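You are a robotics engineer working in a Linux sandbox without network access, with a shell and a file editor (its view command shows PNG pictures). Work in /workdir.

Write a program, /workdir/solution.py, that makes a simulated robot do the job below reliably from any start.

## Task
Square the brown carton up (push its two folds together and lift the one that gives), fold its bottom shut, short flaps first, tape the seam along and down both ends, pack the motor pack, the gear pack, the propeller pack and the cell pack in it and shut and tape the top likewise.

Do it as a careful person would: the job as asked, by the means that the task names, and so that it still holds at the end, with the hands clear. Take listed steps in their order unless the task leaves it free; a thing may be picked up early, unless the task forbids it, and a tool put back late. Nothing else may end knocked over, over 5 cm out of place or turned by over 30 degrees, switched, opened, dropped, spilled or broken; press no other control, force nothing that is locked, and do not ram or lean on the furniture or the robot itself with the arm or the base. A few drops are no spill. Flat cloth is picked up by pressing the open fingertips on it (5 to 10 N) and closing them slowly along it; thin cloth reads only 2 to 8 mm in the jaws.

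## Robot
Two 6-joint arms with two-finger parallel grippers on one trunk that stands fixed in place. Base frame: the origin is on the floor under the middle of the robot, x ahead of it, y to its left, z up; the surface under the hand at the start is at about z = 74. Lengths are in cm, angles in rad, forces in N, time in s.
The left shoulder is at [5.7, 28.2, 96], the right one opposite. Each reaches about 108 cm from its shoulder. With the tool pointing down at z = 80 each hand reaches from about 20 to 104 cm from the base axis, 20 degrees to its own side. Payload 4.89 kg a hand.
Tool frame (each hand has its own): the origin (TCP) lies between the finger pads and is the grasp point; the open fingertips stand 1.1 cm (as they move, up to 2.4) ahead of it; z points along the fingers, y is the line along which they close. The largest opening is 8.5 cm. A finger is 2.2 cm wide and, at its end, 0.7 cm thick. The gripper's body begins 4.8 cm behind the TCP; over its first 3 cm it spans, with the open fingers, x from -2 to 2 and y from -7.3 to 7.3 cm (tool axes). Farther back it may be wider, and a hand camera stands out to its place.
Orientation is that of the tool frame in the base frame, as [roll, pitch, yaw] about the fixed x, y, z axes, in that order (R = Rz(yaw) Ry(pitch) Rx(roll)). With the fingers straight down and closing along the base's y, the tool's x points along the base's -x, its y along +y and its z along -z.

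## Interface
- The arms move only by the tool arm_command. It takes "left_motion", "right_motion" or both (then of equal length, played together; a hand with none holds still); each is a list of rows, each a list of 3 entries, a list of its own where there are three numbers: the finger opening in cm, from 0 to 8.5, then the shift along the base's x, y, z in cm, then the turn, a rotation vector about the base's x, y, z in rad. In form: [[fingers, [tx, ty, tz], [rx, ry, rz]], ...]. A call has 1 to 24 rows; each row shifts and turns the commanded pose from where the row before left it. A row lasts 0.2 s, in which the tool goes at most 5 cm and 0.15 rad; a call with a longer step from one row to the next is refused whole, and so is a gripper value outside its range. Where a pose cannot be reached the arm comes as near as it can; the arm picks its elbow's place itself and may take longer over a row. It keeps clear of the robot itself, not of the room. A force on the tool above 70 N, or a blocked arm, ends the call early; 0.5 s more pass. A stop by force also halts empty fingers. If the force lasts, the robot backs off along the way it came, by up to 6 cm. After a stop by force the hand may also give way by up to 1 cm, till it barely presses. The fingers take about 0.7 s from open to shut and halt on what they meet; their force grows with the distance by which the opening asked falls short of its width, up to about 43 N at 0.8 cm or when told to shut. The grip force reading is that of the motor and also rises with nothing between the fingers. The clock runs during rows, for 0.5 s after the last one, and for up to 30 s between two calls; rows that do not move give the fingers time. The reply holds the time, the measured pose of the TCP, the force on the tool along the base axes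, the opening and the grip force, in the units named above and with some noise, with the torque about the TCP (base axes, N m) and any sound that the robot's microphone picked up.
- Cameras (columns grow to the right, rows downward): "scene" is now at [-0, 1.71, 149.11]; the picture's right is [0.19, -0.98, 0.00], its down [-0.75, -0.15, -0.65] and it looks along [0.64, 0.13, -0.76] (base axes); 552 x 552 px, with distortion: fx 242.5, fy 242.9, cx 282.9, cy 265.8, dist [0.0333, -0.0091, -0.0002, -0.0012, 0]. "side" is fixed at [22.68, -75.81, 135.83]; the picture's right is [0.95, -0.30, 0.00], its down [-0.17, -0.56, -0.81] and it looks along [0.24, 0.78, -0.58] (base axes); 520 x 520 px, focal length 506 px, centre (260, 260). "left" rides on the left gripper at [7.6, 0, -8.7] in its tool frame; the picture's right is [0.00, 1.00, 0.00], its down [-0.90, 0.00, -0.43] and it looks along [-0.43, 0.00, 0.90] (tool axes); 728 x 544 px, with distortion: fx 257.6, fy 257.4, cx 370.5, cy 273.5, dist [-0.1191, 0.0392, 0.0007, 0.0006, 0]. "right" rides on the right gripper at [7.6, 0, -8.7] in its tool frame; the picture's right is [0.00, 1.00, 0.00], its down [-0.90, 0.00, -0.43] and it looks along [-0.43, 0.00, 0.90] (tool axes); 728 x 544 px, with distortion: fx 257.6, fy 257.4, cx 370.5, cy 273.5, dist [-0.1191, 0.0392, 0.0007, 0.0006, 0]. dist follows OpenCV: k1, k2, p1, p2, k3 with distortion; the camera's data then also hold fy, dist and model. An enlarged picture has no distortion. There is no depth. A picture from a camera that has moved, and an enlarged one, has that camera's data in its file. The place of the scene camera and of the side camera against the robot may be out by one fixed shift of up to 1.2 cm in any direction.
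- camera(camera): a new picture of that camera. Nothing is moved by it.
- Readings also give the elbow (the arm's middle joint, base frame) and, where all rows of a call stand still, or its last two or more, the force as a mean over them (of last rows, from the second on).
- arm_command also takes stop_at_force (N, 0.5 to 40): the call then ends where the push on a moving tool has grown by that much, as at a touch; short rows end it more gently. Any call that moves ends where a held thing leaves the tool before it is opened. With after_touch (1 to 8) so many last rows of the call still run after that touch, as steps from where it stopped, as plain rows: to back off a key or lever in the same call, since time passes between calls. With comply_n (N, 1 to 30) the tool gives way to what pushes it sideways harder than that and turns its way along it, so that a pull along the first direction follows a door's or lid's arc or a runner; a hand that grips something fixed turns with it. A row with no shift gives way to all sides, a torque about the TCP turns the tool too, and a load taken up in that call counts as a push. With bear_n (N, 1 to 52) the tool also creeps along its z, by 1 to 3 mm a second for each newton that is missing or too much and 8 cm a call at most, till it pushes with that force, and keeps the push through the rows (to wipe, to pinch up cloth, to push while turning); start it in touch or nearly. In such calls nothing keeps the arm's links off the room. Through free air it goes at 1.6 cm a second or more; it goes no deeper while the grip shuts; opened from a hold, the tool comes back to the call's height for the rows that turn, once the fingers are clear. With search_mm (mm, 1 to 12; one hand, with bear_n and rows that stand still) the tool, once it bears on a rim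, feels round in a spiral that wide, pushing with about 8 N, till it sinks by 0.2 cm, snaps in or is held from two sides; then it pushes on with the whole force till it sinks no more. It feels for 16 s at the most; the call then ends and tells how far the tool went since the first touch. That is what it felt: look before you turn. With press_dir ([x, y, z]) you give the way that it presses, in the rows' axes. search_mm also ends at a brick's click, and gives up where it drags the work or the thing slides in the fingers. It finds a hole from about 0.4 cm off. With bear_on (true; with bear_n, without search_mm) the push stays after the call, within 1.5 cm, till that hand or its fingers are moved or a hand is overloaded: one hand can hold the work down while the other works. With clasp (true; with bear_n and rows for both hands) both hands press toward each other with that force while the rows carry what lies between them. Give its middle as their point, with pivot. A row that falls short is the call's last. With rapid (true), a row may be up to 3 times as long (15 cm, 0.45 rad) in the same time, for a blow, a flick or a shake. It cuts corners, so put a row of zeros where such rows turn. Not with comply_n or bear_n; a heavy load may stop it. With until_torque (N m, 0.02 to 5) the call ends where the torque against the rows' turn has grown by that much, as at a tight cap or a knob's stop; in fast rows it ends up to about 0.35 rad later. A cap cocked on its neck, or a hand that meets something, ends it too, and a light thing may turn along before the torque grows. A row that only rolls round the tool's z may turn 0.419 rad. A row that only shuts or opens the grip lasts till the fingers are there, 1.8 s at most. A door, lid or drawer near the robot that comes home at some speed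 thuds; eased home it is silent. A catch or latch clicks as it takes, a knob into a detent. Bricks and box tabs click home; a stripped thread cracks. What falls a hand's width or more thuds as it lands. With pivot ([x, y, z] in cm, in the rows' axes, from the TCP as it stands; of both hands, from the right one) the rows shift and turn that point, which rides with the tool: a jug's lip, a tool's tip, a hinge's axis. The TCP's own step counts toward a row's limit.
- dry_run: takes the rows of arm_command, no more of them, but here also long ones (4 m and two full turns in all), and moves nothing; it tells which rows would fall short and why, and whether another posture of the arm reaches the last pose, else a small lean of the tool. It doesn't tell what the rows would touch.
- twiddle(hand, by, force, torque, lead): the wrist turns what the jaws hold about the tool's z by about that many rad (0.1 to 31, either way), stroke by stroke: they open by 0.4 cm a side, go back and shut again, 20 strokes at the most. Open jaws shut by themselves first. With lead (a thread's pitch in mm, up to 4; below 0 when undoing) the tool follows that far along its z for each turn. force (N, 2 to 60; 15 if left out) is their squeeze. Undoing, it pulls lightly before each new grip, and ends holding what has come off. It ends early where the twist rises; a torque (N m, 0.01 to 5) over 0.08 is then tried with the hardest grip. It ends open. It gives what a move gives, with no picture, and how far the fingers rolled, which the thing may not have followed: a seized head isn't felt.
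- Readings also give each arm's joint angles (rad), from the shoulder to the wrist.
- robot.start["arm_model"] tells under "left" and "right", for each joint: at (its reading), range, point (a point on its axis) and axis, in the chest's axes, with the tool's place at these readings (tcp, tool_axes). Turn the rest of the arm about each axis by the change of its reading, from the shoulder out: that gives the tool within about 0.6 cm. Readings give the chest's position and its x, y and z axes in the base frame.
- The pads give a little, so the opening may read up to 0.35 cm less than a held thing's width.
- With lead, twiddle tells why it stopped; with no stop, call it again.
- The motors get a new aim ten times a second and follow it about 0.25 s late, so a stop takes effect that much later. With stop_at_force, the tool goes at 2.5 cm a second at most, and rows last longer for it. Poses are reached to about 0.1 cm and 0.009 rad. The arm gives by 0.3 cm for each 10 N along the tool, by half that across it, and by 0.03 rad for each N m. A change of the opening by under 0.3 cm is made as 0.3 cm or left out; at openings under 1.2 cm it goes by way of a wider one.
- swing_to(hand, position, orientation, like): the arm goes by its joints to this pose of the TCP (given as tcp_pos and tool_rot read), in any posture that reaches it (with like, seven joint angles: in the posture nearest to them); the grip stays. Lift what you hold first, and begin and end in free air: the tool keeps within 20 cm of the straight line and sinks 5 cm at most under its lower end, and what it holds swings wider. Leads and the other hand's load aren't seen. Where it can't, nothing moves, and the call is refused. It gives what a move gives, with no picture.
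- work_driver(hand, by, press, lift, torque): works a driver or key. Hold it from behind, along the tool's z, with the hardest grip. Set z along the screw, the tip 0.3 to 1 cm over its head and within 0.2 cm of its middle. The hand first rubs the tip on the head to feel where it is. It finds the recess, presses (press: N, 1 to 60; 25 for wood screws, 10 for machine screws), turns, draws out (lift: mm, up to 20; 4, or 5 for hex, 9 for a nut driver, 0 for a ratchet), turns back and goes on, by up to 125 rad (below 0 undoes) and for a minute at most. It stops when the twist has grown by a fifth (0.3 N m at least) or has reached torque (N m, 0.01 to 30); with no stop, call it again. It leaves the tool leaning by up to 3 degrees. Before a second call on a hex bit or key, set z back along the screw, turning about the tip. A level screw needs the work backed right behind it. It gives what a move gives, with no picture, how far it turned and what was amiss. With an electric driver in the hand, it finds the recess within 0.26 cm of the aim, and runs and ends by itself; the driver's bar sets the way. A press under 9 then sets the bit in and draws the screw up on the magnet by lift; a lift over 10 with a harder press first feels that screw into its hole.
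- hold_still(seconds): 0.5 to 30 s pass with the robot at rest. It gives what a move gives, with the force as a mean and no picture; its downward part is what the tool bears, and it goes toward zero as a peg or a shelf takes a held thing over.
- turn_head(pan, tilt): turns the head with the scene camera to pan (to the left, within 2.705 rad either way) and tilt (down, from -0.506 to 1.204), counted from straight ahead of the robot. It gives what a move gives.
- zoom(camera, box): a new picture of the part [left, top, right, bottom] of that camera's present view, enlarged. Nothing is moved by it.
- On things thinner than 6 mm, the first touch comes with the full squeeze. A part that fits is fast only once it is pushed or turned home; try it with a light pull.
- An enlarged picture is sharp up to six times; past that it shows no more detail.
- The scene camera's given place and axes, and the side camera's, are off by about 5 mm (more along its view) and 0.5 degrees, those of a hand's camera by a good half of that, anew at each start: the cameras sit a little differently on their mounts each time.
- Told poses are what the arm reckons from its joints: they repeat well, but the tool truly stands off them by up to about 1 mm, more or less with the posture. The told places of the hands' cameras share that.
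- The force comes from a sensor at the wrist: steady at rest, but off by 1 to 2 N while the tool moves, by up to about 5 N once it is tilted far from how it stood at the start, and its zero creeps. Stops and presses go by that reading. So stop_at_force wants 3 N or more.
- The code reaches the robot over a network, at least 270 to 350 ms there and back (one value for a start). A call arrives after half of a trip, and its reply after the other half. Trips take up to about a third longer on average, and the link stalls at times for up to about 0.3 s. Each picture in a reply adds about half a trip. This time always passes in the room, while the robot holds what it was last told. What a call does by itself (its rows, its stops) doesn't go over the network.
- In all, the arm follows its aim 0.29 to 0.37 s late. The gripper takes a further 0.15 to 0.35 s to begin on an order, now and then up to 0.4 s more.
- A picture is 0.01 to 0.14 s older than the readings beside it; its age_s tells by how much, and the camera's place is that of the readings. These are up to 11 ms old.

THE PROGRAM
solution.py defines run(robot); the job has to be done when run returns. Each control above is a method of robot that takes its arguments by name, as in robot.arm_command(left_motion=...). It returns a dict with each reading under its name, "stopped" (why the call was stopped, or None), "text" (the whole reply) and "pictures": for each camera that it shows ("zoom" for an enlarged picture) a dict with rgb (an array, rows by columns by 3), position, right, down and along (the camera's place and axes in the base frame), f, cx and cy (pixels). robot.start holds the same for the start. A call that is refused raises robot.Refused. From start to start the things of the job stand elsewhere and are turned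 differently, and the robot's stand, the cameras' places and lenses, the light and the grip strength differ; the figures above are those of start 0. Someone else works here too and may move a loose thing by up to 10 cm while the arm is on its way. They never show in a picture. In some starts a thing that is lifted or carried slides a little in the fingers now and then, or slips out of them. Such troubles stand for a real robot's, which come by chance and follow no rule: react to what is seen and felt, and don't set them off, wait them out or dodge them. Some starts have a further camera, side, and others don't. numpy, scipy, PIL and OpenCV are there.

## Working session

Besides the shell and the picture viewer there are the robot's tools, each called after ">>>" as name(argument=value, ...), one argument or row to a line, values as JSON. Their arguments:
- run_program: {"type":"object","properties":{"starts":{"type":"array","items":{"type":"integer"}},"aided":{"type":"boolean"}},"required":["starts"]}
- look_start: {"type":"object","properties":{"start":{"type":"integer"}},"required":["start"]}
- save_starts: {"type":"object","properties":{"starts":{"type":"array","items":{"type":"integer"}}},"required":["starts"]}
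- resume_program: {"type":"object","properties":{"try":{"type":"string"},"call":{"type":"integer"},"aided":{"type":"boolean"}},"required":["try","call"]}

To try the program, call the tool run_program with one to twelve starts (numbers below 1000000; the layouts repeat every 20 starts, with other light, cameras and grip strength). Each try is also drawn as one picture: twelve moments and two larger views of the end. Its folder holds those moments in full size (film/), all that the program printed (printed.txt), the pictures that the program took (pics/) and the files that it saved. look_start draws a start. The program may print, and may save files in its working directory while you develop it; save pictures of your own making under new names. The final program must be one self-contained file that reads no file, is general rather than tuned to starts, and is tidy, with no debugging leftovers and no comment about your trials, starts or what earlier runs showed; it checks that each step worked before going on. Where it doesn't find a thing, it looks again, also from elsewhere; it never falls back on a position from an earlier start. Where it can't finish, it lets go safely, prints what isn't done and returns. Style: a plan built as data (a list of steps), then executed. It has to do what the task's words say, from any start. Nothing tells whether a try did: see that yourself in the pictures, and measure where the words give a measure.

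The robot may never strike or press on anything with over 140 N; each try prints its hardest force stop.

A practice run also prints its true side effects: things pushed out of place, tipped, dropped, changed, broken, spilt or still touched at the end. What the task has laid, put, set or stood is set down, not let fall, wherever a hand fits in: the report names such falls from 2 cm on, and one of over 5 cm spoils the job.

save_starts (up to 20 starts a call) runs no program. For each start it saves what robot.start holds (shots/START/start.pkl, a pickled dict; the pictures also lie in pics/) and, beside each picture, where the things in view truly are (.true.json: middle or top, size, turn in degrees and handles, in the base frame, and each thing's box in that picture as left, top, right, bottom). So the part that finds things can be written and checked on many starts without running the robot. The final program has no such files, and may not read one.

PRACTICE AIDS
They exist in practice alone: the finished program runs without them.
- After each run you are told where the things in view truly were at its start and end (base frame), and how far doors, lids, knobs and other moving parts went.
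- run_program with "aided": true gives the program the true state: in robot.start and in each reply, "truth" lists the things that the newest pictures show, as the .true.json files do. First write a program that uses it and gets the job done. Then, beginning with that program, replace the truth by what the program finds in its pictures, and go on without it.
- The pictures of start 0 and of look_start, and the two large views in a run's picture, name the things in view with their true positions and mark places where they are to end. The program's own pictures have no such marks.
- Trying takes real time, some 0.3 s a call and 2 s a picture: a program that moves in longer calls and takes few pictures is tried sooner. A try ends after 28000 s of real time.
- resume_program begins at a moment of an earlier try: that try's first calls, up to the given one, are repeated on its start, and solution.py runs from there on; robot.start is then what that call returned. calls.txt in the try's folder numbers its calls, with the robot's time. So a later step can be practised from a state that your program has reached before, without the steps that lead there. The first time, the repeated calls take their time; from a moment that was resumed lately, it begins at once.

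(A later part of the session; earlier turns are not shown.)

```bash
cd /workdir; sed -n 1,330p src/d_job.py
```

```text
# ------------------------------------------------------------------ the carton's states

SPRUNG_BACK = [(0, 0, 0), (28, 0, 0), (55, 0, 0), (84, 0, 0), (55, 27, 0), (84, 27, 0), (55, 27, 27), (84, 27, 27)]


class Carton:
    """Where the carton is, how often it has been rolled by a quarter, and how many pairs of flaps are folded."""

    def __init__(self, pose, turns=None, folds=0):
        self.pose, self.turns, self.folds = pose, turns, folds
        self.stages = min(folds, 2), max(folds - 2, 0)
        bottom, top = (UPRIGHT if stage == 2 else BOTTOM_UP for stage in self.stages)
        self.front, self.back, self.height, self.over = {
            None: (12.1, 12.1, 0, 1.3), 0: (bottom, top, LYING, LYING), 1: (LYING, LYING, top, bottom),
            2: (top, bottom, LYING, LYING), 3: (LYING, LYING, bottom, top)}[turns]
        self.length = 36.2 if turns is None else 21.7

    def at(self, pose, quarters=0):
        return Carton(pose, self.turns + quarters if quarters else self.turns, self.folds)

    def folded(self, folds):
        return Carton(self.pose, self.turns, folds)

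    def body(self):
        frame = self.pose @ shift(y=(self.front - self.back) / 2)
        return block(frame, self.length, self.front + self.back, self.height + self.over)

    def outline(self):
        """Points on its outline, in the frame that lies in the middle of its walls."""
        return np.array([(x * self.length / 2, y, z) for x in (-1, 0, 1) for y in (self.front, 0, -self.back)
                         for z in (self.over, -self.height)])

    def looks(self):
        """The ways in which it may look. Its corners never stay quite square, least of all just after squaring."""
        if self.turns is None:
            return [flat_carton_look()]
        looks = []
        for angle in (72, 79, 86) if self.turns == 0 else (87.5 if self.folds else 89.5,):
            skew = np.eye(4)
            skew[0, 2], skew[2, 2] = -cos(angle), sin(angle)
            frame = shift(z=self.height * sin(angle)) @ spin("x", 90 * self.turns) @ skew
            looks += [carton_look(self.stages, bends).placed(frame) for bends in SPRUNG_BACK[:None if AJAR in self.stages else 1]]
        return looks

    def find(self, views, reach, swing, step, share):
        """Flaps that are ajar are only guessed at, so less is asked of the fit then."""
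        pose, fit = max((look.find(views, self.pose, reach, swing, step, share=share) for look in self.looks()),
                        key=lambda found: found[1])
        return pose, fit + 0.08 * (AJAR in self.stages)


# ------------------------------------------------------------------ the tape gun at work

class Roller:
    """Leads the gun by what its roller feels. A station is (x, z, pitch) in the frame of the carton's top.

    The tape sticks where the roller bears on it with some 4 N, and is heard to rip off the roll then.
    """

    def __init__(self, arms, top, grasp):
        self.arms, self.top, self.grasp, self.at, self.free = arms, top, grasp, None, np.zeros(3)

    def move(self, *stations, step=0.8):
        self.arms.follow({"right": [taping_key(self.top, self.grasp, *at) for at in stations]}, step, 0.07)
        self.at = vec(*stations[-1])

    def push(self, normal):
        """The force with which a face bears on the roller; its normal is given as (x, z)."""
        return ((self.arms.force("right") - self.free) @ self.top[:3, :3])[::2] @ normal

    def corrected(self, station, normal, force, stiffness):
        """The station, set deeper or less deep by what the push now lacks."""
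        return vec(*station) - np.append(normal, 0) * np.clip((force - self.push(normal)) / stiffness, -0.35, 0.35)

    def settle(self, normal, force, stiffness):
        """Goes deeper till the push is there, or till a fair push grows no more because the carton gives way."""
        last = -math.inf
        for _ in range(12):
            push = self.push(normal)
            if push > force - 1 or 3.5 < push < last + 0.2:
                return
            self.move(self.corrected(self.at, normal, force, stiffness))
            last = push
        raise Failure("the roller found nothing firm to bear on")

    def tape_wall(self, end, start, stop, pitch):
        """Begins in the air, off the end wall."""
        normal, self.free = vec(end, 0), self.arms.force("right")
        for force in (6, 7.5, 9):
            self.arms.sounds.clear()
            self.move((end * (WALL + 0.3), start, pitch))
            self.settle(normal, force, 9)
            for z in np.linspace(start, stop, 4)[1:]:
                self.move(self.corrected((self.at[0], z, pitch), normal, force, 25))
            if "rip" in self.arms.sounds:
                return
            self.move((end * (WALL + 1), stop, pitch), (end * (WALL + 1), start, pitch), step=1.5)
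        raise Failure("the tape did not take hold on the carton's end")

    def climb(self):
        """Goes on up the first wall and over its edge; higher if the roller catches there."""
        for z in np.arange(ROLLER_RADIUS + 0.5, 4, 0.5):
            self.move((self.at[0], z, 93), (HALF_LENGTH - 0.5, z, 90))
            if self.push(vec(1, 0)) < 2.5:
                return
        raise Failure("the roller did not get over the carton's edge")

    def tape_top(self, *stations):
        normal = vec(0, 1)
        self.arms.sounds.clear()
        for x, pitch in stations:
            self.settle(normal, 6.5, 25)
            self.move(self.corrected((x, self.at[1], pitch), normal, 9, 45), step=1.0)
        if "rip" not in self.arms.sounds:
            raise Failure("the tape did not stick to the flaps")

    def cut(self):
        """Steepens the gun till its blade parts the tape, and takes it off the carton."""
        x, z, _ = self.at
        for pitch in (43, 49, 55, 61, 68):
            self.move((x - (pitch - 43) / 25, z, pitch))
            if "snap" in self.arms.sounds:
                self.move((x - 3, z, pitch), (x - 4, 4, 55), step=2.5)
                return
        raise Failure("the tape was not cut")


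# ------------------------------------------------------------------ the job

HOME = {"left": (shift(42, 36, 120) @ leaning(180, 15), OPEN), "right": (shift(40, -48, 120) @ leaning(180, 15), OPEN)}
LIKE = 0.28    # the least fit of a look that counts as the thing
CREEP = {BOTTOM_UP: shift(-1) @ spin("z", 5), UPRIGHT: shift()}    # how the carton gives way as its short flaps are folded
USUAL_GRIPS, GRIP_SPREAD = (33, -10, 33, 12), (2.5, 15, 2.5, 15)
USUAL_GUN, GUN_SPREAD = (26, 0, -15), (9, 6, 30)    # the hand's lean; how the gun is drawn back and turned


def viewing_key(point, distance, bearing, lean):
    """The key from which the hand's camera sees a point from so far, beside the fingers."""
    return shift(*point) @ leaning(bearing, lean) @ shift(distance * sin(8) - 7.6, 0, 8.7 - distance * cos(8)), OPEN


def first_keys(leg):
    return {hand: keys[0] for hand, keys in leg.items()}


def last_keys(legs, keys):
    return {hand: way[-1] for hand, way in moments(legs, keys).items()}


def apart(pose, other, radius):
    """How far points at that radius move between two poses."""
    by, turn = difference(pose, other)
    return np.linalg.norm(by) + radius * np.linalg.norm(turn)


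class Job:
    def __init__(self, robot):
        self.robot, self.arms = robot, Arms(robot)
        self.things, self.places, self.carton, self.grasp, self.picked_at = {}, {}, None, None, None
        self.mounts, self.unloaded = {hand: (np.zeros(3), 0.0) for hand in HANDS}, None

    # ---- seeing

    def views(self, *cameras):
        arms = self.arms
        balls, views = {}, []
        for hand in HANDS:
            centres, radii = balls_of(hand, joints_for(hand, arms.pose(hand)[None]), vec(arms.width(hand)), arms.loads[hand])
            balls[hand] = np.column_stack([centres[0], radii])
        for camera in cameras:
            in_the_way = np.vstack([balls[hand][:WRIST_BALLS if hand == camera else None] for hand in HANDS])
            hulls = gripper_hulls(arms.pose(camera), arms.width(camera)) if camera in HANDS else ()
            views.append(View(self.robot.camera(camera=camera)["pictures"][camera], in_the_way, hulls))
            if camera in HANDS:
                views[-1].position -= arms.pose(camera)[:3, :3] @ self.mounts[camera][0]
        return views

    def calibrate(self, hand, picture):
        """The fingertips in a hand's picture show how far its camera is from where it is told to be."""
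        pose = self.arms.pose(hand)
        seen, fit = fingertips_look(self.arms.width(hand)).find([View(picture)], pose, 1.0, 0, 0.16, rise=1.2)
        if fit > max(LIKE, self.mounts[hand][1]):
            self.mounts[hand] = carried(np.linalg.inv(pose), seen[:3, 3]), fit

    def fixtures(self, gun=True):
        bodies = [leaflet_body(self.things["leaflet"]), block(self.things["tray"], 19, 25, 3.8)]
        return bodies + (gun_bodies(self.things[GUN]) if gun and not self.arms.holds("right") else [])

    def travel(self, goals, *pace):
        self.arms.travel(goals, self.fixtures() + [self.carton.body()], *pace)

    def go_and_view(self, hands, point, distance, bearings, lean, leeway=45):
        """Views of a point from these hands, each from about its bearing."""
        def keys(*settings):
            return {hand: viewing_key(point, distance, *settings[2 * i:2 * i + 2]) for i, hand in enumerate(hands)}

        bodies = self.fixtures() + [self.carton.body()]
        settings, _ = search(lambda *settings: room_along([{hand: [key] for hand, key in keys(*settings).items()}],
                                                          self.arms.keys, bodies),
                             [value for bearing in bearings for value in (bearing, lean)], [leeway, 10] * len(hands), 5, 30)
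        self.travel(keys(*settings))
        return self.views(*hands)

    def survey(self):
        arms = self.arms
        for hand in HANDS:
            self.calibrate(hand, self.robot.start["pictures"][hand])
        arms.follow({hand: [raised(key, max(0, 114 - key[0][2, 3]))] for hand, key in arms.keys.items()}, 4.9)
        arms.travel(HOME, [block(place(130, 0, 0), 180, 300, 28)])
        wanted = {"flat": (flat_carton_look(), place(60, -20, 90), 42, 100, 1.5),
                  "tray": (tray_look(), place(60, 15, 0), 35, 90, 2),
                  "leaflet": (leaflet_look(), place(75, -10, 0), 40, 70, 2.5),
                  GUN: (LOOKS[GUN], place(65, -55, 0), 45, 100, 1.5)}
        for pan in (-0.2, -0.6, 0.2):
            self.robot.turn_head(pan=pan, tilt=0.9)
            views = self.views("scene", *HANDS)
            for name, (look, *search_range) in list(wanted.items()):
                pose, fit = look.find(views[:1], *search_range)
                if fit > LIKE:
                    closer, fit = look.find(views[1:], pose, 3, 5, 0.6)
                    self.things[name] = closer if fit > LIKE else pose
                    del wanted[name]
            if not wanted:
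                self.carton = Carton(self.things.pop("flat"))
                before = place(*spot_of(self.carton.pose) * (1, 1, 0) - (20, 0, 0))
                self.things["edge"], _ = table_edge_look().find(views, before, 20, 70, 3)
                return
        raise Failure("not found: " + ", ".join(wanted))

    def see_carton(self, free=HANDS, in_doubt=False):
        """Looks from where the hands are. Unless that clearly shows the expected, the free ones also look from higher up."""
        carton, views = self.carton, self.views(*HANDS)
        pose, fit = carton.find(views, 6, 15, 1.0, 0.15)
        if in_doubt or fit < LIKE or apart(pose, carton.pose, 10) > 1.8:
            middle = carton.pose[:3, 3] + Z * (carton.height + carton.over)
            bearings = [yaw_of(carton.pose) + bearing for bearing in ((0, 180) if free == HANDS else (-105,))]
            views += self.go_and_view(free, middle, 36, bearings, 25)
            pose, fit = carton.find(views, 5, 12, 1.0, 0.3)
            if free == HANDS:
                elsewhere, better = carton.find(views, 15, 45, 1.2, 0.3)
                pose, fit = (elsewhere, better) if better > fit + 0.03 else (pose, fit)
            if fit < 0.6 * LIKE:
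                raise Failure("the carton is not to be seen as it should be")
        self.carton = carton.at(pose)
        return apart(pose, carton.pose, 10)

    def see_thing(self, name, hand):
        """Looks from where the hand is, then from above the thing's last place, then all over the table."""
        look, known = LOOKS[name], self.things[name]
        middle = shift(*look.marks[:, :3].mean(0) * (1, 1, 0))

        def from_above(pose):
            views = self.go_and_view([hand], (pose @ middle)[:3, 3], 38, [180], 0)
            return look.find(views, pose @ middle, 24, 180, 1.5 if name == GUN else 1.0)

        pose, fit = look.find(self.views(hand), known, 3, 10, 0.5, share=0.4)
        if fit < LIKE or apart(pose, known, 5) > 2.8:
            pose, fit = from_above(known)
        if fit < 0.9 * LIKE:
            self.travel({hand: HOME[hand]})
            self.robot.turn_head(pan=math.atan2(known[1, 3], known[0, 3]), tilt=0.9)
            pose, fit = from_above(look.find(self.views("scene"), known, 45, 180, 2)[0])
        if fit < 0.9 * LIKE:
            raise Failure(f"the {name} is not to be seen")
        self.things[name] = pose
        return apart(pose @ middle, known @ middle, 0)

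    def approach(self, legs_for, see):
        """Goes to where the legs begin, and again till a look from there shows nothing new."""
        for _ in range(4):
            self.travel(first_keys(next(iter(legs_for().values()))))
            if see() < 2:
                return legs_for()
        raise Failure("what the hands went for is not where they looked for it")

    # ---- choosing places

    def standing_room(self, carton):
        """The carton's room among the other things, and on the table."""
        points = carried(carton.pose @ shift(z=carton.height), carton.outline())
        return vec(distance_to(self.fixtures(), points).min() - 1,
                   carried(np.linalg.inv(self.things["edge"]), points)[:, 0].min() + 1)

    def standing_up_room(self, gun, grasp, carton, keys, draw, turn):
        way = standing_keys(gun, grasp, draw, turn)
        return room_along([{"right": [raised(way[0], 8), *way[::2]]}], keys, self.fixtures(gun=False) + [carton.body()],
                          {"right": gun_load(grasp)})

    def working_room(self, height, x, y, yaw, gun_lean, *standing):
        pose, grasp = place(x, y, yaw), gun_grasp(gun_lean)
        crept = pose @ CREEP[height]
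        bodies, holding = self.fixtures(gun=False), {"right": gun_load(grasp)}
        legs = [*short_flap_legs(pose, height).values(), *long_flap_legs(crept, height).values()]
        return np.concatenate([self.standing_room(Carton(pose, 1)) - 2,
                               self.standing_up_room(self.things[GUN], grasp, Carton(pose, 1, 2), HOME, *standing),
                               room_along(legs, HOME, bodies),
                               room_along(taping_outline(top_of(crept, height), grasp), last_keys(legs, HOME), bodies, holding)])

    def carrying_room(self, start, end, grips):
        bodies = carry_bodies(start, end)
        points = np.vstack([carried(body, start.outline()) for body in bodies])
        return np.append(room_along(carry_legs(bodies, grips).values(), HOME, self.fixtures()),
                         distance_to(self.fixtures(), points).min() - 1)

    def turning_room(self, x, y, yaw, *grips):
        stances = [Carton(place(x, y, yaw), turns, 2) for turns in (1, 2, 3)]
        return np.concatenate([self.standing_room(stance) for stance in stances]
                              + [self.carrying_room(stances[i], stances[i + 1], grips[4 * i:4 * i + 4]) for i in (0, 1)])

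    def squaring_room(self, pose, lean, *grips):
        squared = Carton(pose, 0)
        return np.concatenate([room_along(squaring_legs(pose, lean).values(), HOME, self.fixtures()),
                               self.carrying_room(squared, squared.at(self.places["turning"], 1), grips)])

    def choose_places(self):
        rooms = []
        for name, height, yaw in (("bottom", BOTTOM_UP, 52), ("top", UPRIGHT, 57)):
            settings, room = search(lambda *settings: self.working_room(height, *settings),
                                    (49, -21, yaw, *USUAL_GUN), (8, 10, 15, *GUN_SPREAD))
            self.places[name] = place(*settings[:3])
            rooms.append(room)
        settings, room = search(self.turning_room, (*settings[:2], 92, *USUAL_GRIPS * 2), (7, 9, 15, *GRIP_SPREAD * 2), 10)
        self.places["turning"] = place(*settings[:3])
        if min(room, *rooms) < -1.5:
            raise Failure("there is no room to work on the carton")

    # ---- squaring and turning
```

```bash
cd /workdir; sed -n 331,620p src/d_job.py
```

```text
    def room_to_square(self, pose):
        (lean, *_), room = search(lambda *settings: self.squaring_room(pose, *settings),
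                                  (15, *USUAL_GRIPS), (5, *GRIP_SPREAD), 5, 24)
        return lean, room

    def make_room(self):
        """Slides the flat carton to a better place if the hands could not square it up and lift it where it lies."""
        def room_at(x, y, yaw, *settings):
            flat = self.carton.at(place(x, y, yaw))
            return np.append(self.squaring_room(flat.pose, *settings), self.standing_room(flat))

        def legs_for():
            attitudes, _ = search(lambda *attitudes: room_along(sliding_legs(self.carton.pose, goal, attitudes).values(),
                                                                HOME, self.fixtures()), (125, 25, 215, 25), (25, 10) * 2, 4, 20)
            return sliding_legs(self.carton.pose, goal, attitudes)

        arms = self.arms
        _, room = self.room_to_square(self.carton.pose)
        if room > 1:
            return
        settings, better = search(room_at, (*spot_of(self.places["turning"]), 15, *USUAL_GRIPS), (4, 5, 10, 5, *GRIP_SPREAD))
        if better < room + 0.5:
            return
        goal = place(*settings[:3])
        legs = self.approach(legs_for, self.see_carton)
        arms.follow(legs["near"])
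        unloaded = {hand: arms.force(hand) for hand in HANDS}
        arms.follow(legs["down"], 0.6)
        for hand in HANDS:
            arms.press(hand, 6, unloaded[hand])
        deeper = {hand: arms.keys[hand][0][2, 3] - legs["slide"][hand][0][0][2, 3] for hand in HANDS}
        arms.follow({hand: [raised(key, deeper[hand]) for key in legs["slide"][hand]] for hand in HANDS}, 1.2)
        self.carton = self.carton.at(goal)
        arms.follow(legs["leave"])

    def square_up(self):
        def legs_for():
            lean, room = self.room_to_square(self.carton.pose)
            if room < -1.5:
                raise Failure("there is no room where it lies")
            return squaring_legs(self.carton.pose, lean)

        legs = self.approach(legs_for, self.see_carton)
        for name, step in (("above", 3), ("down", 2.5), ("squeeze", 0.5), ("lift", 0.6), ("raise", 1.3),
                           ("make room", 4), ("overbend", 1.5), ("ease", 1.2)):
            self.arms.follow(legs[name], step)
        self.carton = Carton(self.carton.pose, 0)

    def carry(self, where, quarters):
        arms, pose = self.arms, self.places[where]

        def legs_for():
            start, end = self.carton, self.carton.at(pose, quarters)
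            grips, _ = search(lambda *grips: self.carrying_room(start, end, grips), USUAL_GRIPS, GRIP_SPREAD, 5, 24)
            return carry_legs(carry_bodies(start, end), grips)

        legs = self.approach(legs_for, self.see_carton)
        arms.follow(legs["beside"])
        free = {hand: arms.force(hand) for hand in HANDS}
        arms.follow(legs["near"], 1.0)
        arms.follow(legs["clasp"], 0.25)
        along = self.carton.pose[:3, 0]
        squeeze = min(END[hand] * (arms.force(hand) - free[hand]) @ along for hand in HANDS)
        if squeeze < 3:
            raise Failure("the hands found no carton between them")
        arms.follow(legs["carry"], 1.8, 0.1)
        self.carton = self.carton.at(pose, quarters)
        arms.follow(legs["let go"], 0.5)
        arms.follow(legs["leave"], 3)

    # ---- folding

    def fold_short_flaps(self, folds):
        """So many pairs of flaps stay folded from before."""
        arms = self.arms
        if self.carton.folds > folds:
            self.carton = self.carton.folded(folds + AJAR)
        legs = self.approach(lambda: short_flap_legs(self.carton.pose, self.carton.height), self.see_carton)
        arms.follow(legs["above"])
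        unloaded = arms.force("left")
        self.carton = self.carton.folded(folds + 1)
        for name, step in (("down", 2.5), ("fold", 0.9), ("take over", 1.0)):
            arms.follow(legs[name], step)
        arms.press("left", 7, unloaded)
        arms.follow(legs["leave"])
        self.carton = self.carton.at(self.carton.pose @ CREEP[self.carton.height])

    def fold_long_flaps(self):
        arms = self.arms
        legs = self.approach(lambda: long_flap_legs(self.carton.pose, self.carton.height), lambda: self.see_carton(["right"]))
        for name, step in (("first above", 3), ("first", 0.7), ("make room", 3), ("first down", 0.8)):
            arms.follow(legs[name], step)
        self.unloaded = arms.force("left")
        arms.follow(legs["second"], 0.8)
        arms.follow(legs["leave"])
        arms.press("left", 12, self.unloaded)
        self.carton = self.carton.folded(self.carton.folds + 1)

    # ---- taping

    def see_grasp(self):
        """Looks at how the gun sits in the fingers now."""
        grasp, fit = grasp_seen(self.views("right")[0], self.arms.pose("right"), self.grasp)
        if fit < 0.35:
            raise Failure("the gun does not sit in the fingers as it should")
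        self.grasp, self.arms.loads["right"] = grasp, gun_load(grasp)

    def see_seam(self):
        if self.arms.holds("right"):
            self.lay_gun_down()
        self.see_carton(["right"], np.linalg.norm(difference(self.carton.pose, self.arms.pose("right"))[0][:2]) > 15)

    def take_gun(self):
        arms, top = self.arms, top_of(self.carton.pose, self.carton.height)

        def room_of(lean, *standing):
            grasp = gun_grasp(lean)
            return np.append(self.standing_up_room(self.things[GUN], grasp, self.carton, arms.keys, *standing),
                             room_along(taping_outline(top, grasp), arms.keys, self.fixtures(gun=False),
                                        {"right": gun_load(grasp)}))

        def legs_for():
            (lean, *standing), _ = search(room_of, USUAL_GUN, GUN_SPREAD, 5, 24)
            self.grasp = gun_grasp(lean)
            key = self.things[GUN] @ self.grasp, 6.0
            return {"above": {"right": [raised((key[0], OPEN), 9)]}, "near": {"right": [raised(key, 7)]},
                    "down": {"right": [key]}, "up": {"right": standing_keys(self.things[GUN], self.grasp, *standing)}}

        legs = self.approach(legs_for, lambda: self.see_thing(GUN, "right"))
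        arms.follow(legs["near"])
        if arms.follow(legs["down"], 0.5, stop_at_force=10):
            raise Failure("the fingers met something on their way to the gun's handle")
        arms.grip("right", 0)
        if not 1.6 < arms.width("right") < 2.8:
            raise Failure("the fingers did not close on the gun's handle")
        self.see_grasp()
        self.places.setdefault(GUN, arms.pose("right") @ np.linalg.inv(self.grasp))
        self.places[GUN] = place(*spot_of(self.places[GUN]))
        arms.follow(legs["up"], 2, 0.1)
        arms.follow({"right": [raised(arms.keys["right"], 3)]})

    def lay_gun_down(self):
        arms, home = self.arms, self.places[GUN]
        standing, _ = search(lambda *standing: self.standing_up_room(home, self.grasp, self.carton, arms.keys, *standing),
                             USUAL_GUN[1:], GUN_SPREAD[1:], 4, 20)
        self.travel({"right": raised(standing_keys(home, self.grasp, *standing)[-1], 3)}, 3, 0.1)
        try:
            self.see_grasp()
            doubt = 0
        except Failure:
            doubt = 9    # the gun is levelled this much higher, and the table then rights it in the fingers
        way = standing_keys(home, self.grasp, *standing)
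        arms.follow({"right": [raised(key, doubt) for key in way[::-1]] + way[:1]}, 2, 0.1)
        arms.follow({"right": [(shift(z=-0.2) @ home @ self.grasp, 0.0)]}, 0.3, stop_at_force=8)
        arms.release("right", 6)
        self.things[GUN] = home
        arms.follow({"right": [raised((arms.keys["right"][0], OPEN), 9)]})

    def put_gun_back(self):
        """Fetches it first if it lies out of its place."""
        for _ in range(3):
            if self.arms.holds("right"):
                self.lay_gun_down()
            self.see_thing(GUN, "right")
            by, turn = difference(self.places[GUN] @ shift(9), self.things[GUN] @ shift(9))
            if np.linalg.norm(by) < 2.5 and np.linalg.norm(turn) < 0.2:
                return
            self.take_gun()
        raise Failure("the tape gun does not stay in its place")

    def hold_beside_lane(self, top):
        arms, hold = self.arms, lane_hold_key(top)
        if self.unloaded is None:
            self.travel({"left": raised(hold, 4)})
        arms.follow({"left": [raised(arms.keys["left"], 2.5), raised(hold, 2.5), raised(hold, 0.5)]}, 2.5)
        self.unloaded = arms.force("left")
        arms.follow({"left": [raised(hold, -0.2)]}, 0.4)
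        arms.press("left", 8, self.unloaded)

    def tape(self):
        arms, top = self.arms, top_of(self.carton.pose, self.carton.height)
        if self.unloaded is None:
            self.hold_beside_lane(top)
        self.travel({"right": taping_key(top, self.grasp, 14, 4, 87)}, 3, 0.1)
        self.see_grasp()
        roller = Roller(arms, top, self.grasp)
        roller.move((14, 3, 90), (WALL + 1.2, -TAPE_LEG, 95), step=2.5)
        arms.press("left", 12, self.unloaded)
        roller.tape_wall(1, -TAPE_LEG, -0.6, 95)
        roller.climb()
        arms.press("left", 8, self.unloaded)
        roller.tape_top((9.2, 89), (7.6, 87), (6, 86))
        self.hold_beside_lane(top)
        roller.tape_top((4, 79), (2, 73), (-1, 70), (-4, 67), (-7, 57), (-9.8, 47))
        height = roller.at[1]
        arms.press("left", 13, self.unloaded)
        roller.move((-11.3, height + 0.2, 45), (-12.4, height - 0.1, 40), (-WALL - 1.4, 0.2, 36), (-WALL - 1.4, -1.2, 35))
        roller.tape_wall(-1, -1.2, -TAPE_LEG, 35)
        roller.cut()
        arms.follow({"left": [raised(arms.keys["left"], 2), raised(backed(arms.keys["left"], 8), 6)]})
        self.unloaded = None

    def check_tape(self):
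        """Each hand looks at its half of the seam and at its end wall. The tape is redder than the card, or it gleams."""
        top = top_of(self.carton.pose, self.carton.height)
        for hand in HANDS:
            end = END[hand]
            view, = self.go_and_view([hand], carried(top, vec(16 * end, 0, -1)), 24, [yaw_of(top) + 90 - 90 * end], 12, 12)
            top = top_of(self.carton.find([view], 3, 8, 0.8, 0.15)[0], self.carton.height)
            for part, points in (("seam", [(end * x, 0, 0) for x in (1, 3.5, 6, 8.5)]),
                                 ("end", [(end * 10.7, 0, -z) for z in (2.2, 3.1, 4)])):
                left, *lane, right = (view.shades(carried(top, np.array(points) + Y * y)) for y in (-5, -1.2, 0, 1.2, 5))
                redder, brighter = (np.array(lane) - (left + right) / 2).transpose(1, 0, 2)
                if np.any((redder + np.maximum(0, brighter) > 0.08).sum(0) < 2):
                    raise Failure(f"the tape is missing on the {hand} {part}")

    # ---- packing

    def find_packs(self):
        self.see_carton()
        tray = self.things["tray"]
        views = self.go_and_view(["left"], tray[:3, 3], 36, [180], 0)
        for name in PACKS:
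            self.things[name], _ = LOOKS[name].find(views, tray, 20, 90, 1)

    def pack(self, name, end, under):
        arms, (_, length, width, height) = self.arms, PACKS[name]
        grasp = pack_grasp(height, width, height - 1)
        floor = 2 * BOARD + (PACKS[under][3] if under else 0)

        def legs_for():
            keys = [(self.things[name] @ shift(z=0.4) @ spin("z", turn) @ grasp, width + 2) for turn in (0, 180)]
            key = max(keys, key=lambda key: merit(room_along([{"left": [key, raised(key, 10)]}], arms.keys, self.fixtures()[:1]))
                      - np.linalg.norm(difference(key[0], laid[0])[1]) / 3)
            return {"above": {"left": [raised(key, 10)]}, "near": {"left": [raised(key, 4)]}, "down": {"left": [key]}}

        if arms.holds("left"):
            self.set_pack_down()
        laid = self.carton.pose @ shift(4.6 * end, 0, floor) @ spin("z", 90 + 90 * end) @ grasp, width - 0.4
        legs = self.approach(legs_for, lambda: self.see_thing(name, "left"))
        arms.follow(legs["near"])
        if arms.follow(legs["down"], 0.5, stop_at_force=6):
            raise Failure(f"the fingers met something on their way to the {name}")
        arms.grip("left", width - 0.4)
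        if arms.width("left") < width - 0.25:
            raise Failure(f"the fingers did not close on the {name}")
        self.picked_at = arms.keys["left"]
        arms.loads["left"] = np.array([[x, 0, grasp[2, 3] - height / 2, 2.4] for x in (-2, 2)])
        arms.follow({"left": [raised(arms.keys["left"], 6)]}, 3)
        self.travel({"left": raised(laid, 20 - floor)})
        arms.follow({"left": [raised(laid, 3.5)]}, 3)
        arms.follow({"left": [raised(laid, -0.3)]}, 0.4, stop_at_force=4)
        arms.release("left", width + 0.9)
        arms.follow({"left": [raised(arms.keys["left"], 19 - floor)]}, 4)

    # ---- after a failure, and at the end

    def withdraw(self, hands):
        """Opens the hands that hold nothing, and takes them up and away from the work."""
        arms = self.arms
        arms.resume_from_reading(HANDS)
        for hand in hands:
            if hand == "left":
                self.unloaded = None
            if not arms.holds(hand):
                arms.grip(hand, min(OPEN, arms.width(hand) + 1.5))
        arms.follow({hand: [raised(backed(arms.keys[hand], 1.5), 1.5), raised(backed(arms.keys[hand], 4), 9)] for hand in hands}, 2)

    def set_pack_down(self):
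        """Takes the pack in the left hand back to where it was picked up."""
        arms = self.arms
        self.travel({"left": raised(self.picked_at, 6)})
        arms.follow({"left": [raised(self.picked_at, -0.3)]}, 0.4, stop_at_force=4)
        arms.release("left", min(OPEN, arms.width("left") + 2))
        arms.follow({"left": [raised(arms.keys["left"], 8)]})

    def let_go(self):
        for hand, put_down in (("right", self.lay_gun_down), ("left", self.set_pack_down)):
            if self.arms.holds(hand):
                put_down()
        self.withdraw(HANDS)

    def go_home(self):
        self.travel(HOME)
```

```bash
cd /workdir; cat dev/build.py dev/tail.py dev/ed.py dev/sum.py dev/vis.py dev/off.py
```

```text
"""build.py final | dev [run=DIR] [first=N] [last=N] [v=N] [snaps=1,2] [extra=file]"""
import sys,glob
src=''.join(open(f).read() for f in sorted(glob.glob('/workdir/src/*.py')))
if sys.argv[1]=='dev':
    o=dict(a.split('=') for a in sys.argv[2:]); first=int(o.get('first',0)); call,state=0,''
    if first:
        f=glob.glob(f"/workdir/runs/{o['run']}*/**/state{first}.txt",recursive=True)[0]; call,state=open(f).read().split(); print('resume',f.split('/')[3],call)
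    sn=o.get('snaps','')
    src+=open('/workdir/dev/tail.py').read()+f"\nQUIET={o.get('quiet',1)}\nCHEAT={o.get('cheat',0)}\nFIRST,LAST,CALL,VERBOSE,SNAPS,STATE={first},{o.get('last',99)},{call},{o.get('v',1)},{'range(2,99)' if sn=='all' else '['+sn+']'},{state!r}\n"
    if 'extra' in o: src+=open('/workdir/dev/'+o['extra']).read()
open('/workdir/solution.py','w').write(src); compile(src,'solution.py','exec')


# ================= development tail
import os, pickle, base64, time, traceback, inspect
np.set_printoptions(precision=2, suppress=True, linewidth=200)
class Proxy:
    def __init__(s, robot, n):
        s.r, s.n, s.start, s.Refused, s.T, s.clock = robot, n, robot.start, robot.Refused, {}, robot.start.get('clock', 0)
    def __getattr__(s, name):
        f = getattr(s.r, name)
        def call(**kw):
            r = f(**kw); s.n += 1; s.clock = r.get('clock', s.clock)
            for t in r.get('truth') or []: s.T[t['name'].replace('brown carton ', '')] = dict(t, n=s.n)
            if name == 'arm_command' and VERBOSE:
                fr = [x for x in inspect.stack()[1:4] if x.function not in ('follow', 'grip')][0]
                o = f'  {s.n} {s.clock:.0f}s {fr.function}:{fr.frame.f_locals.get("name", fr.lineno)} r{max(len(v) for k, v in kw.items() if k.endswith("motion"))}'
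                for h in HANDS:
                    f3 = np.array(r[h + "_wrist_force"]) @ (JOB.carton.pose[:3, :3] if JOB.carton else np.eye(3))
                    o += f' {h[0].upper() if h + "_motion" in kw else h[0]}[{f3[0]:.1f} {f3[1]:.1f} {f3[2]:.1f}]' + (f'w{r[h + "_gripper_width"]:.2f}' if h + '_motion' in kw else '')
                if fr.function == 'move': o += ' ' + str(np.array(fr.frame.f_locals['stations'][-1], float))
                if r['stopped']: o += ' STOP ' + r['stopped'][11:60]
                o += ''.join(' ' + l for l in r['text'].splitlines() if l.startswith('heard'))
                if VERBOSE > 1 or r['stopped'] or 'heard' in o: print(o)
            return r
        return call
JOB = None; STEP = [0]
def fresh(): return {k: t for k, t in JOB.robot.T.items() if t['n'] > JOB.robot.n - 4}
def true_error(pose):
    T = fresh(); inv = np.linalg.inv(pose); o = ''
    for k, nm in (('brown carton', 'F'), ('back wall', 'B'), ('left wall', 'L'), ('right wall', 'R')):
        if k in T: o += f" {nm}{carried(inv, np.array(T[k]['centre'], float))}"
    if 'brown carton' in T: o += f" dyaw {(T['brown carton']['yaw'] - yaw_of(pose) + 90) % 180 - 90:.1f}"
    return o + ' ' + ' '.join(sorted(''.join(w[0] for w in k.split()) + f"={t['now']:.0f}" for k, t in T.items() if 'now' in t and abs(t['now']) > 3))
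def true_pose(c):
    T = fresh(); f = T.get('brown carton')
    if not f: return None
    y0 = yaw_of(c.pose); yaw = y0 + (f['yaw'] - y0 + 90) % 180 - 90
    if c.turns is None: return place(*f['centre'][:2], yaw) @ shift(-7.5)
    for a, b in (('left wall', 'right wall'), ('brown carton', 'back wall')):
        if a in T and b in T: return place(*(np.array(T[a]['centre'][:2]) + T[b]['centre'][:2]) / 2, yaw)
    return place(*f['centre'][:2], yaw) @ shift(-1.3 * (c.turns == 0), {1: -7.5, 3: 7.5}.get(c.turns, 0))
_init = View.__init__
def init(self, picture, balls=(), hulls=()):
    _init(self, picture, balls, hulls); self.raw = (dict(picture, rgb=cv2.imencode('.png', np.ascontiguousarray(picture['rgb']))[1]), balls, hulls)
View.__init__ = init
def dump(views, who, tp, a, k):
    c = JOB.carton
    pickle.dump(dict(views=[(dict(v.raw[0], position=v.position), *v.raw[1:]) for v in views], who=who, true=tp, T=fresh(), carton=c and (c.pose, c.turns, c.folds), args=a, kw=k, step=STEP[0], keys=JOB.arms.keys), open(f'see{JOB.robot.n:03d}.pkl', 'wb'))
def brief(v): return '[' + ' '.join(f'{x:.1f}' for x in v) + ']'
_cfind = Carton.find
def cfind(self, views, *a):
    pose, fit = _cfind(self, views, *a); tp = true_pose(self)
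    print(f'  {JOB.robot.n} carton {self.turns},{self.folds} moved {brief(spot_of(np.linalg.inv(self.pose) @ pose))} fit {fit:.2f}' + ('' if tp is None else f' err {brief(spot_of(np.linalg.inv(tp) @ pose))} ' + true_error(pose).split('dyaw')[-1].split(' ', 2)[-1]))
    dump(views, 'carton', tp, a, {})
    return (tp, 1.0) if CHEAT and tp is not None else (pose, fit)
Carton.find = cfind
_find = Look.find
def find(self, views, *a, **k):
    pose, fit = _find(self, views, *a, **k); fr = inspect.stack()[1]; who = fr.function; T = fresh()
    if who == '<genexpr>': return pose, fit
    name = fr.frame.f_locals.get("name", "") or next((k for k, l in LOOKS.items() if l is self), "")
    o = f'  {JOB.robot.n} {who} {name} {brief(spot_of(pose))} fit {fit:.2f}'
    if who == 'calibrate': o = f'  calibrate {(np.linalg.inv(a[0]) @ pose)[:3, 3]} {fit:.2f}'
    elif who != 'survey': dump(views, who + ' ' + name, None, a, k)
    if (name == GUN) and 'blue tape gun' in T:
        t = T['blue tape gun']; o += f" err {brief(spot_of(np.linalg.inv(pose) @ place(*t['centre'][:2], t['yaw']) @ shift(-9.45, -1.7)))}"
    if name in PACKS and name in T:
        t = T[name]; e = spot_of(np.linalg.inv(pose) @ place(*t['centre'][:2], t['yaw'])); e[2] = (e[2] + 90) % 180 - 90; o += f" err {brief(e)}"
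    if who != 'survey' or VERBOSE > 1 or fit < 0.3: print(o)
    return pose, fit
Look.find = find
_gs = grasp_seen
def grasp_seen(view, tool, grasp):
    G, fit = _gs(view, tool, grasp); g = grasp @ np.linalg.inv(G); t = fresh().get('blue tape gun')
    e = brief(carried(np.linalg.inv(tool @ np.linalg.inv(G)), np.array(t['centre'], float)) - (9.45, 1.7, 2.9)) if t else ''
    print(f'  {JOB.robot.n} grasp slide {carried(g, grasp[:3, 3])[0] - grasp[0, 3]:.1f} turn {np.degrees(np.arctan2(-g[2, 0], g[0, 0])):.1f} fit {fit:.2f} err {e}')
    return G, fit
_search = search
def search(room_of, *a, **k):
    s, m = _search(room_of, *a, **k)
    if m < 1 or inspect.stack()[1].function == 'choose_places': print(f'  search {inspect.stack()[1].function} {s.round(0)} room {m:.1f} at {room_of(*s).argmin()}')
    return s, m
def snap(job, size=50, at=None):
    c = job.robot.camera(camera='scene')['pictures']['scene'] if not hasattr(job, 'cam') else job.cam
    job.cam = {k: c[k] for k in ('position', 'right', 'down', 'along', 'f', 'cx', 'cy')}
    d = (job.carton.pose[:3, 3] + Z * 12 if at is None else at) - np.array(c['position']); zc = d @ c['along']
    u, v, k = c['cx'] + c['f'] * (d @ c['right']) / zc, c['cy'] + c['f'] * (d @ c['down']) / zc, c['f'] * size / 2 / zc
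    job.robot.zoom(camera='scene', box=[int(max(0, u - k)), int(max(0, v - k)), int(min(551, u + k)), int(min(551, v + k))])
    print(f'  {job.robot.n} snap' + true_error(job.carton.pose))
_run, _Job = run, Job
class Stop(BaseException): pass
def wrap(number, step):
    action = step.action
    def act(job, *a):
        if number < FIRST and not STEP[0]: return
        if number >= LAST: raise Stop
        STEP[0] = number; print(f'#{number} {step.what} @{job.robot.n} {job.robot.clock:.0f}s')
        try: action(job, *a)
        except Failure:
            if job.carton and VERBOSE: snap(job)
            raise
        if number in SNAPS: snap(job)
        st = {k: v for k, v in job.__dict__.items() if k not in ('robot', 'arms', 'carton', 'cam')}
        st.update(keys=job.arms.keys, loads=job.arms.loads, carton=(job.carton.pose, job.carton.turns, job.carton.folds))
        open(f'state{number + 1}' + ('_%d' % job.robot.n if os.path.exists(f'state{number + 1}.txt') else '') + '.txt', 'w').write(f'{job.robot.n} ' + base64.b64encode(pickle.dumps(st)).decode())
    step.action = act
def run(robot):
    global JOB, Job
    JOB = job = _Job(Proxy(robot, CALL)); Job = lambda robot: job
    if STATE:
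        st = pickle.loads(base64.b64decode(STATE)); job.arms.keys, job.arms.loads = st.pop('keys'), st.pop('loads')
        c = st.pop('carton'); job.carton = Carton(c[0], c[1], c[2] or 0); job.__dict__.update(st)
        for d in (job.things, job.places):
            if 'gun' in d: d[GUN] = d.pop('gun')
    for number, step in enumerate(PLAN): wrap(number, step)
    try: _run(job.robot)
    except Stop: pass
    except Exception: print(traceback.format_exc()[-900:])
    print(f'END @{job.robot.n} {job.robot.clock:.0f}s')
    if QUIET: print(' ' * 1500)
def sub(f,a,b):
    f='/workdir/'+(f if '/' in f else 'src/'+{'a':'a_core','b':'b_sight','c':'c_ways','d':'d_job','e':'e_plan'}[f]+'.py')
    s=open(f).read(); assert s.count(a)==1,(f,a,s.count(a)); open(f,'w').write(s.replace(a,b))
def between(f,a,z,b):
    f='/workdir/'+(f if '/' in f else 'src/'+{'a':'a_core','b':'b_sight','c':'c_ways','d':'d_job','e':'e_plan'}[f]+'.py')
    s=open(f).read(); assert s.count(a)==1,(f,a,s.count(a)); i=s.index(a); j=len(s) if z is None else s.index(z,i+1); open(f,'w').write(s[:i]+b+s[j:])
"""sum.py RUNPREFIX... : one line per run + failures"""
import sys,glob,re
for a in sys.argv[1:]:
  lo,_,hi=a.partition('-')
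  for n in range(int(lo),int(hi or lo)+1):
    for f in sorted(glob.glob(f'/workdir/runs/{n:03d}*/**/printed.txt',recursive=True)):
        L=open(f).read().splitlines(); step=''; out=[]
        for l in L:
            if l.startswith('#'): step=l.split()[0]+l[l.index(' @'):]
            if l.startswith('Could not'): out.append(f'   {step} {l.split(": ",1)[1][:110]}')
            if 'Error' in l or 'File "' in l: out.append('   '+l[:150])
        print(f.split('/')[3], 'DONE' if 'Done.' in L else 'NOT', [l for l in L if l.startswith('END')]); print('\n'.join(out[:9])) if out else 0
import sys,json,glob,pickle,time
for f in('a_core','b_sight','c_ways','d_job'): exec(open(f'/workdir/src/{f}.py').read())
np.set_printoptions(precision=2,suppress=True,linewidth=220)
def truth(s):
    T={}
    for f in glob.glob(f'/workdir/shots/{s}/pics/*.true.json'):
        d=json.load(open(f)); L=d if isinstance(d,list) else d.get('things',d)
        for t in L: T[t['name']]=t
    return T
def true_spots(T):
    out={}
    for k,n,off,dy in(('brown carton','flat',(-7.5,0),180),('packing tray','tray',(0,0),0),('carton leaflet','leaflet',(-9.65,0),90),('blue tape gun','gun',(-9.45,-1.7),0),*[(p,p,(0,0),0) for p in PACKS]):
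        if k in T: out[n]=spot_of(place(*T[k]['centre'][:2],T[k]['yaw']+dy)@shift(*off))
    return out
def draw(img,view,look,pose,col):
    for m in look.marks:
        u,v=view.pixels(carried(pose,m[:3])); cv2.circle(img,(int(round(u*16)),int(round(v*16))),14,col if m[12]<0 else (255,255,0),-1,cv2.LINE_AA,4)
def loadpic(f):
    c=json.load(open(f[:-4]+'.json')); c['rgb']=cv2.imread(f)[:,:,::-1].copy(); return c
def loadsee(f):
    d=pickle.load(open(f,'rb')); V=[]
    for p,b,h in d['views']: V.append(View(dict(p,rgb=cv2.imdecode(p['rgb'],1)),b,h))
    d['V']=V; return d
def overlay(V,look,poses,k=1.0):
    out=[]
    for v in V:
        img=(v.rgb*255*(0.5+0.5*v.open[...,None])).astype(np.uint8); img=cv2.resize(img,None,fx=k,fy=k,interpolation=cv2.INTER_CUBIC)
        for pose,col in zip(poses,((255,0,0),(0,0,255),(0,255,0))):
            if pose is None: continue
            eye=carried(np.linalg.inv(pose),v.position)
            for m in look.marks:
                if max((eye-m[:3])@m[6:9],(eye-m[:3])@m[9:12])<0.1*np.linalg.norm(eye-m[:3]): continue
                u,w=(v.pixels(carried(pose,m[:3]))+0.5)*k-0.5; cv2.circle(img,(int(round(u*16)),int(round(w*16))),18,col if m[12]<0 else (255,255,0),-1,cv2.LINE_AA,4)
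        out.append(img)
    return out
def save(imgs,cols=2,f='/workdir/pics/m.png'):
    H=max(i.shape[0] for i in imgs); W=max(i.shape[1] for i in imgs); rows=-(-len(imgs)//cols); M=np.zeros((H*rows,W*cols,3),np.uint8)
    for n,i in enumerate(imgs): M[n//cols*H:n//cols*H+i.shape[0],n%cols*W:n%cols*W+i.shape[1]]=i
    cv2.imwrite(f,M[:,:,::-1])
def calib(s):
    st=pickle.load(open(f'/workdir/shots/{s}/start.pkl','rb')); out={}
    for h in HANDS:
        pose=shift(*st[h+'_tcp_pos']); pose[:3,:3]=Rotation.from_euler('xyz',st[h+'_tool_rot']).as_matrix()
        v=View(st['pictures'][h]); p,fit=fingertips_look(8.5).find([v],pose,1.0,0,0.16,rise=1.2); out[h]=v.axes@(p[:3,3]-pose[:3,3])
    return out
exec(open('/workdir/dev/vis.py').read())
class Fake:
    def __init__(s,i): s.start=pickle.load(open(f'/workdir/shots/{i}/start.pkl','rb'))
def job_for(i):
    j=Job(Fake(i)); j.things={k:place(*v) for k,v in pickle.load(open(f'/workdir/dev/lay{i}.pkl','rb')).items()}
    j.things[GUN]=j.things.pop('gun'); j.carton=Carton(j.things.pop('flat')); j.arms.keys=dict(HOME)
    return j
```

```bash
cd /workdir; for f in runs/*/printed.txt; do if grep -q "slipped out" $f; then echo $f; grep -B2 "slipped out" $f | cut -c1-200 | head -8; fi; done; ls runs | wc -l; ls runs/058_start0 | head -80 | tr '\n' ' '
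```

```text
runs/041_start8/printed.txt
#8 tape the bottom @77 187s
  78 190s travel:405 r24 l[1.5 0.7 4.6] R[0.9 2.1 -0.9]w0.00 STOP row 7 (right hand): the held thing left the tool;
FAILED: Dropped('what the hand held has slipped out')
runs/042_start8/printed.txt
    ~~~~~~^^^^^^^^^^^^^^^^^^^^^^^^^^^^^^^^^^^^^^
  File "solution.py", line 344, in follow
    raise Dropped("what the hand held has slipped out")
<run_path>.Dropped: what the hand held has slipped out
runs/046_start5/printed.txt
  64 see_gun  [43.8 -63.5 -14.5] fit 0.54 err [0.2 1.3 -5.5]
  66 see_gun  [43.9 -63.5 -15.1] fit 0.51 err [0.1 1.2 -4.9]
cycle  69:[0.1 -0.1 0.0]0 lift 71:[0.0 -0.0 0.0]0 up 74:[0.1 0.0 0.1]90 tape 79:[0.1 -0.0 0.1]91 tape 84:[0.4 0.0 0.0]91 FAILED what the hand held has slipped out
runs/046_start8/printed.txt
cycle  11:[0.4 0.0 -0.1]0 lift 13:[0.3 0.0 -0.1]0 up 17:[0.3 0.1 -0.1]90 tape 22:[0.9 -0.0 -0.1]92 tape 27:[0.9 -0.0 -0.2]91 back 30:[1.0 0.1 -0.1]2
  36 see_gun  [53.0 -57.1 -19.9] fit 0.54 err [0.3 0.1 -0.1]
cycle  39:[0.3 0.1 -0.0]0 lift 41:[0.2 0.1 0.1]1 FAILED what the hand held has slipped out
runs/050_start8/printed.txt
#9 put the tape gun back @121 268s
  122 271s travel:405 r11 l[1.9 -0.3 -1.4] R[-2.6 -2.3 1.0]w0.00 STOP row 11 (right hand): the held thing left the tool
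FAILED: Dropped('what the hand held has slipped out')
runs/054_start4/printed.txt
  224 484s travel:411 r22 L[0.0 -1.2 -0.8]w4.81 r[-1.1 -2.7 -0.3] STOP row 19 (left hand): the held thing left the tool; heard: thud
  225 snap F[ 0.27 -7.81  4.7 ] B[-1.03  7.49  4.7 ] L[10.34  0.35  4.7 ] R[-11.02  -0.62   4.7 ] dyaw 2.2 bbf=90 bw=92 fbf=90 lw=88 rbf=90 rw=88
Could not pack the gear pack: what the left hand held has slipped out.
runs/054_start9/printed.txt
  341 734s travel:411 r24 l[-0.4 -0.3 2.0] R[-2.7 3.5 1.9]w0.00 STOP row 13 (right hand): the held thing left the tool heard: thud
  342 snap F[ 4.14 -6.82  4.7 ] B[1.83 8.39 4.7 ] R[-7.71 -0.34  4.7 ] dyaw 6.0 bbf=90 btf=90 bw=92 fbf=90 ftf=90 lbf=90 ltf=90 rbf=90 rtf=90 rw=88
Could not tape the top: what the right hand held has slipped out.
runs/058_start0/printed.txt
  376 846s travel:414 r10 l[-2.5 -1.6 -0.1] R[1.6 -2.4 0.1]w0.00 STOP row 10 (right hand): the held thing left the tool
  377 snap F[ 0.18 -7.78  4.7 ] B[-0.3   7.55  4.7 ] L[10.56 -0.2   4.7 ] R[-10.77  -0.07   4.7 ] dyaw -0.2 bbf=90 btf=90 bw=92 ftf=90 ltf=90 lw=88 rbf=90 rtf=90 rw=88
Could not put the tape gun back after the top: what the right hand held has slipped out.
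runs/058_start13/printed.txt
  190 444s pack:motor pack r2 L[-0.8 -0.2 -0.4]w4.41 r[1.9 0.4 3.4] STOP row 2 (left hand): the held thing left the tool; 
  191 snap F[ 0.26 -7.84  4.7 ] B[-0.43  7.5   4.7 ] R[-10.76  -0.32   4.7 ] dyaw 0.8 bbf=90 bw=92 fbf=90 rbf=90 rw=88
Could not pack the motor pack: what the left hand held has slipped out.
runs/058_start7/printed.txt
  399 885s lay_gun_down:1464 r19 l[-0.5 -0.3 0.2] R[-0.6 0.3 0.9]w0.00 STOP row 10 (right hand): the held thing left the tool
  400 snap F[ 0.48 -7.56  4.7 ] B[-0.49  7.71  4.7 ] L[10.65  0.39  4.7 ] R[-10.65  -0.24   4.7 ] dyaw 1.5 bbf=90 btf=90 bw=92 ftf=90 ltf=90 lw=88 rbf=90 rtf=90 rw=88
Could not put the tape gun back after the top: what the right hand held has slipped out.
88
calls.txt film film.png pics printed.txt see009.pkl see022.pkl see036.pkl see045.pkl see055.pkl see063.pkl see074.pkl see079.pkl see133.pkl see136.pkl see138.pkl see141.pkl see150.pkl see160.pkl see169.pkl see177.pkl see180.pkl see183.pkl see195.pkl see208.pkl see221.pkl see233.pkl see242.pkl see253.pkl see256.pkl see308.pkl see311.pkl see313.pkl see319.pkl see321.pkl see380.pkl see382.pkl see387.pkl see392.pkl solution.py state1.txt state10.txt state11.txt state12.txt state13.txt state14.txt state15.txt state16.txt state17.txt state18.txt state19.txt state2.txt state20.txt state21.txt state22.txt state23.txt state24.txt state25.txt state25_319.txt state26.txt state26_327.txt state27.txt state27_375.txt state28.txt state3.txt state4.txt state5.txt state6.txt state7.txt state8.txt state9.txt 
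```

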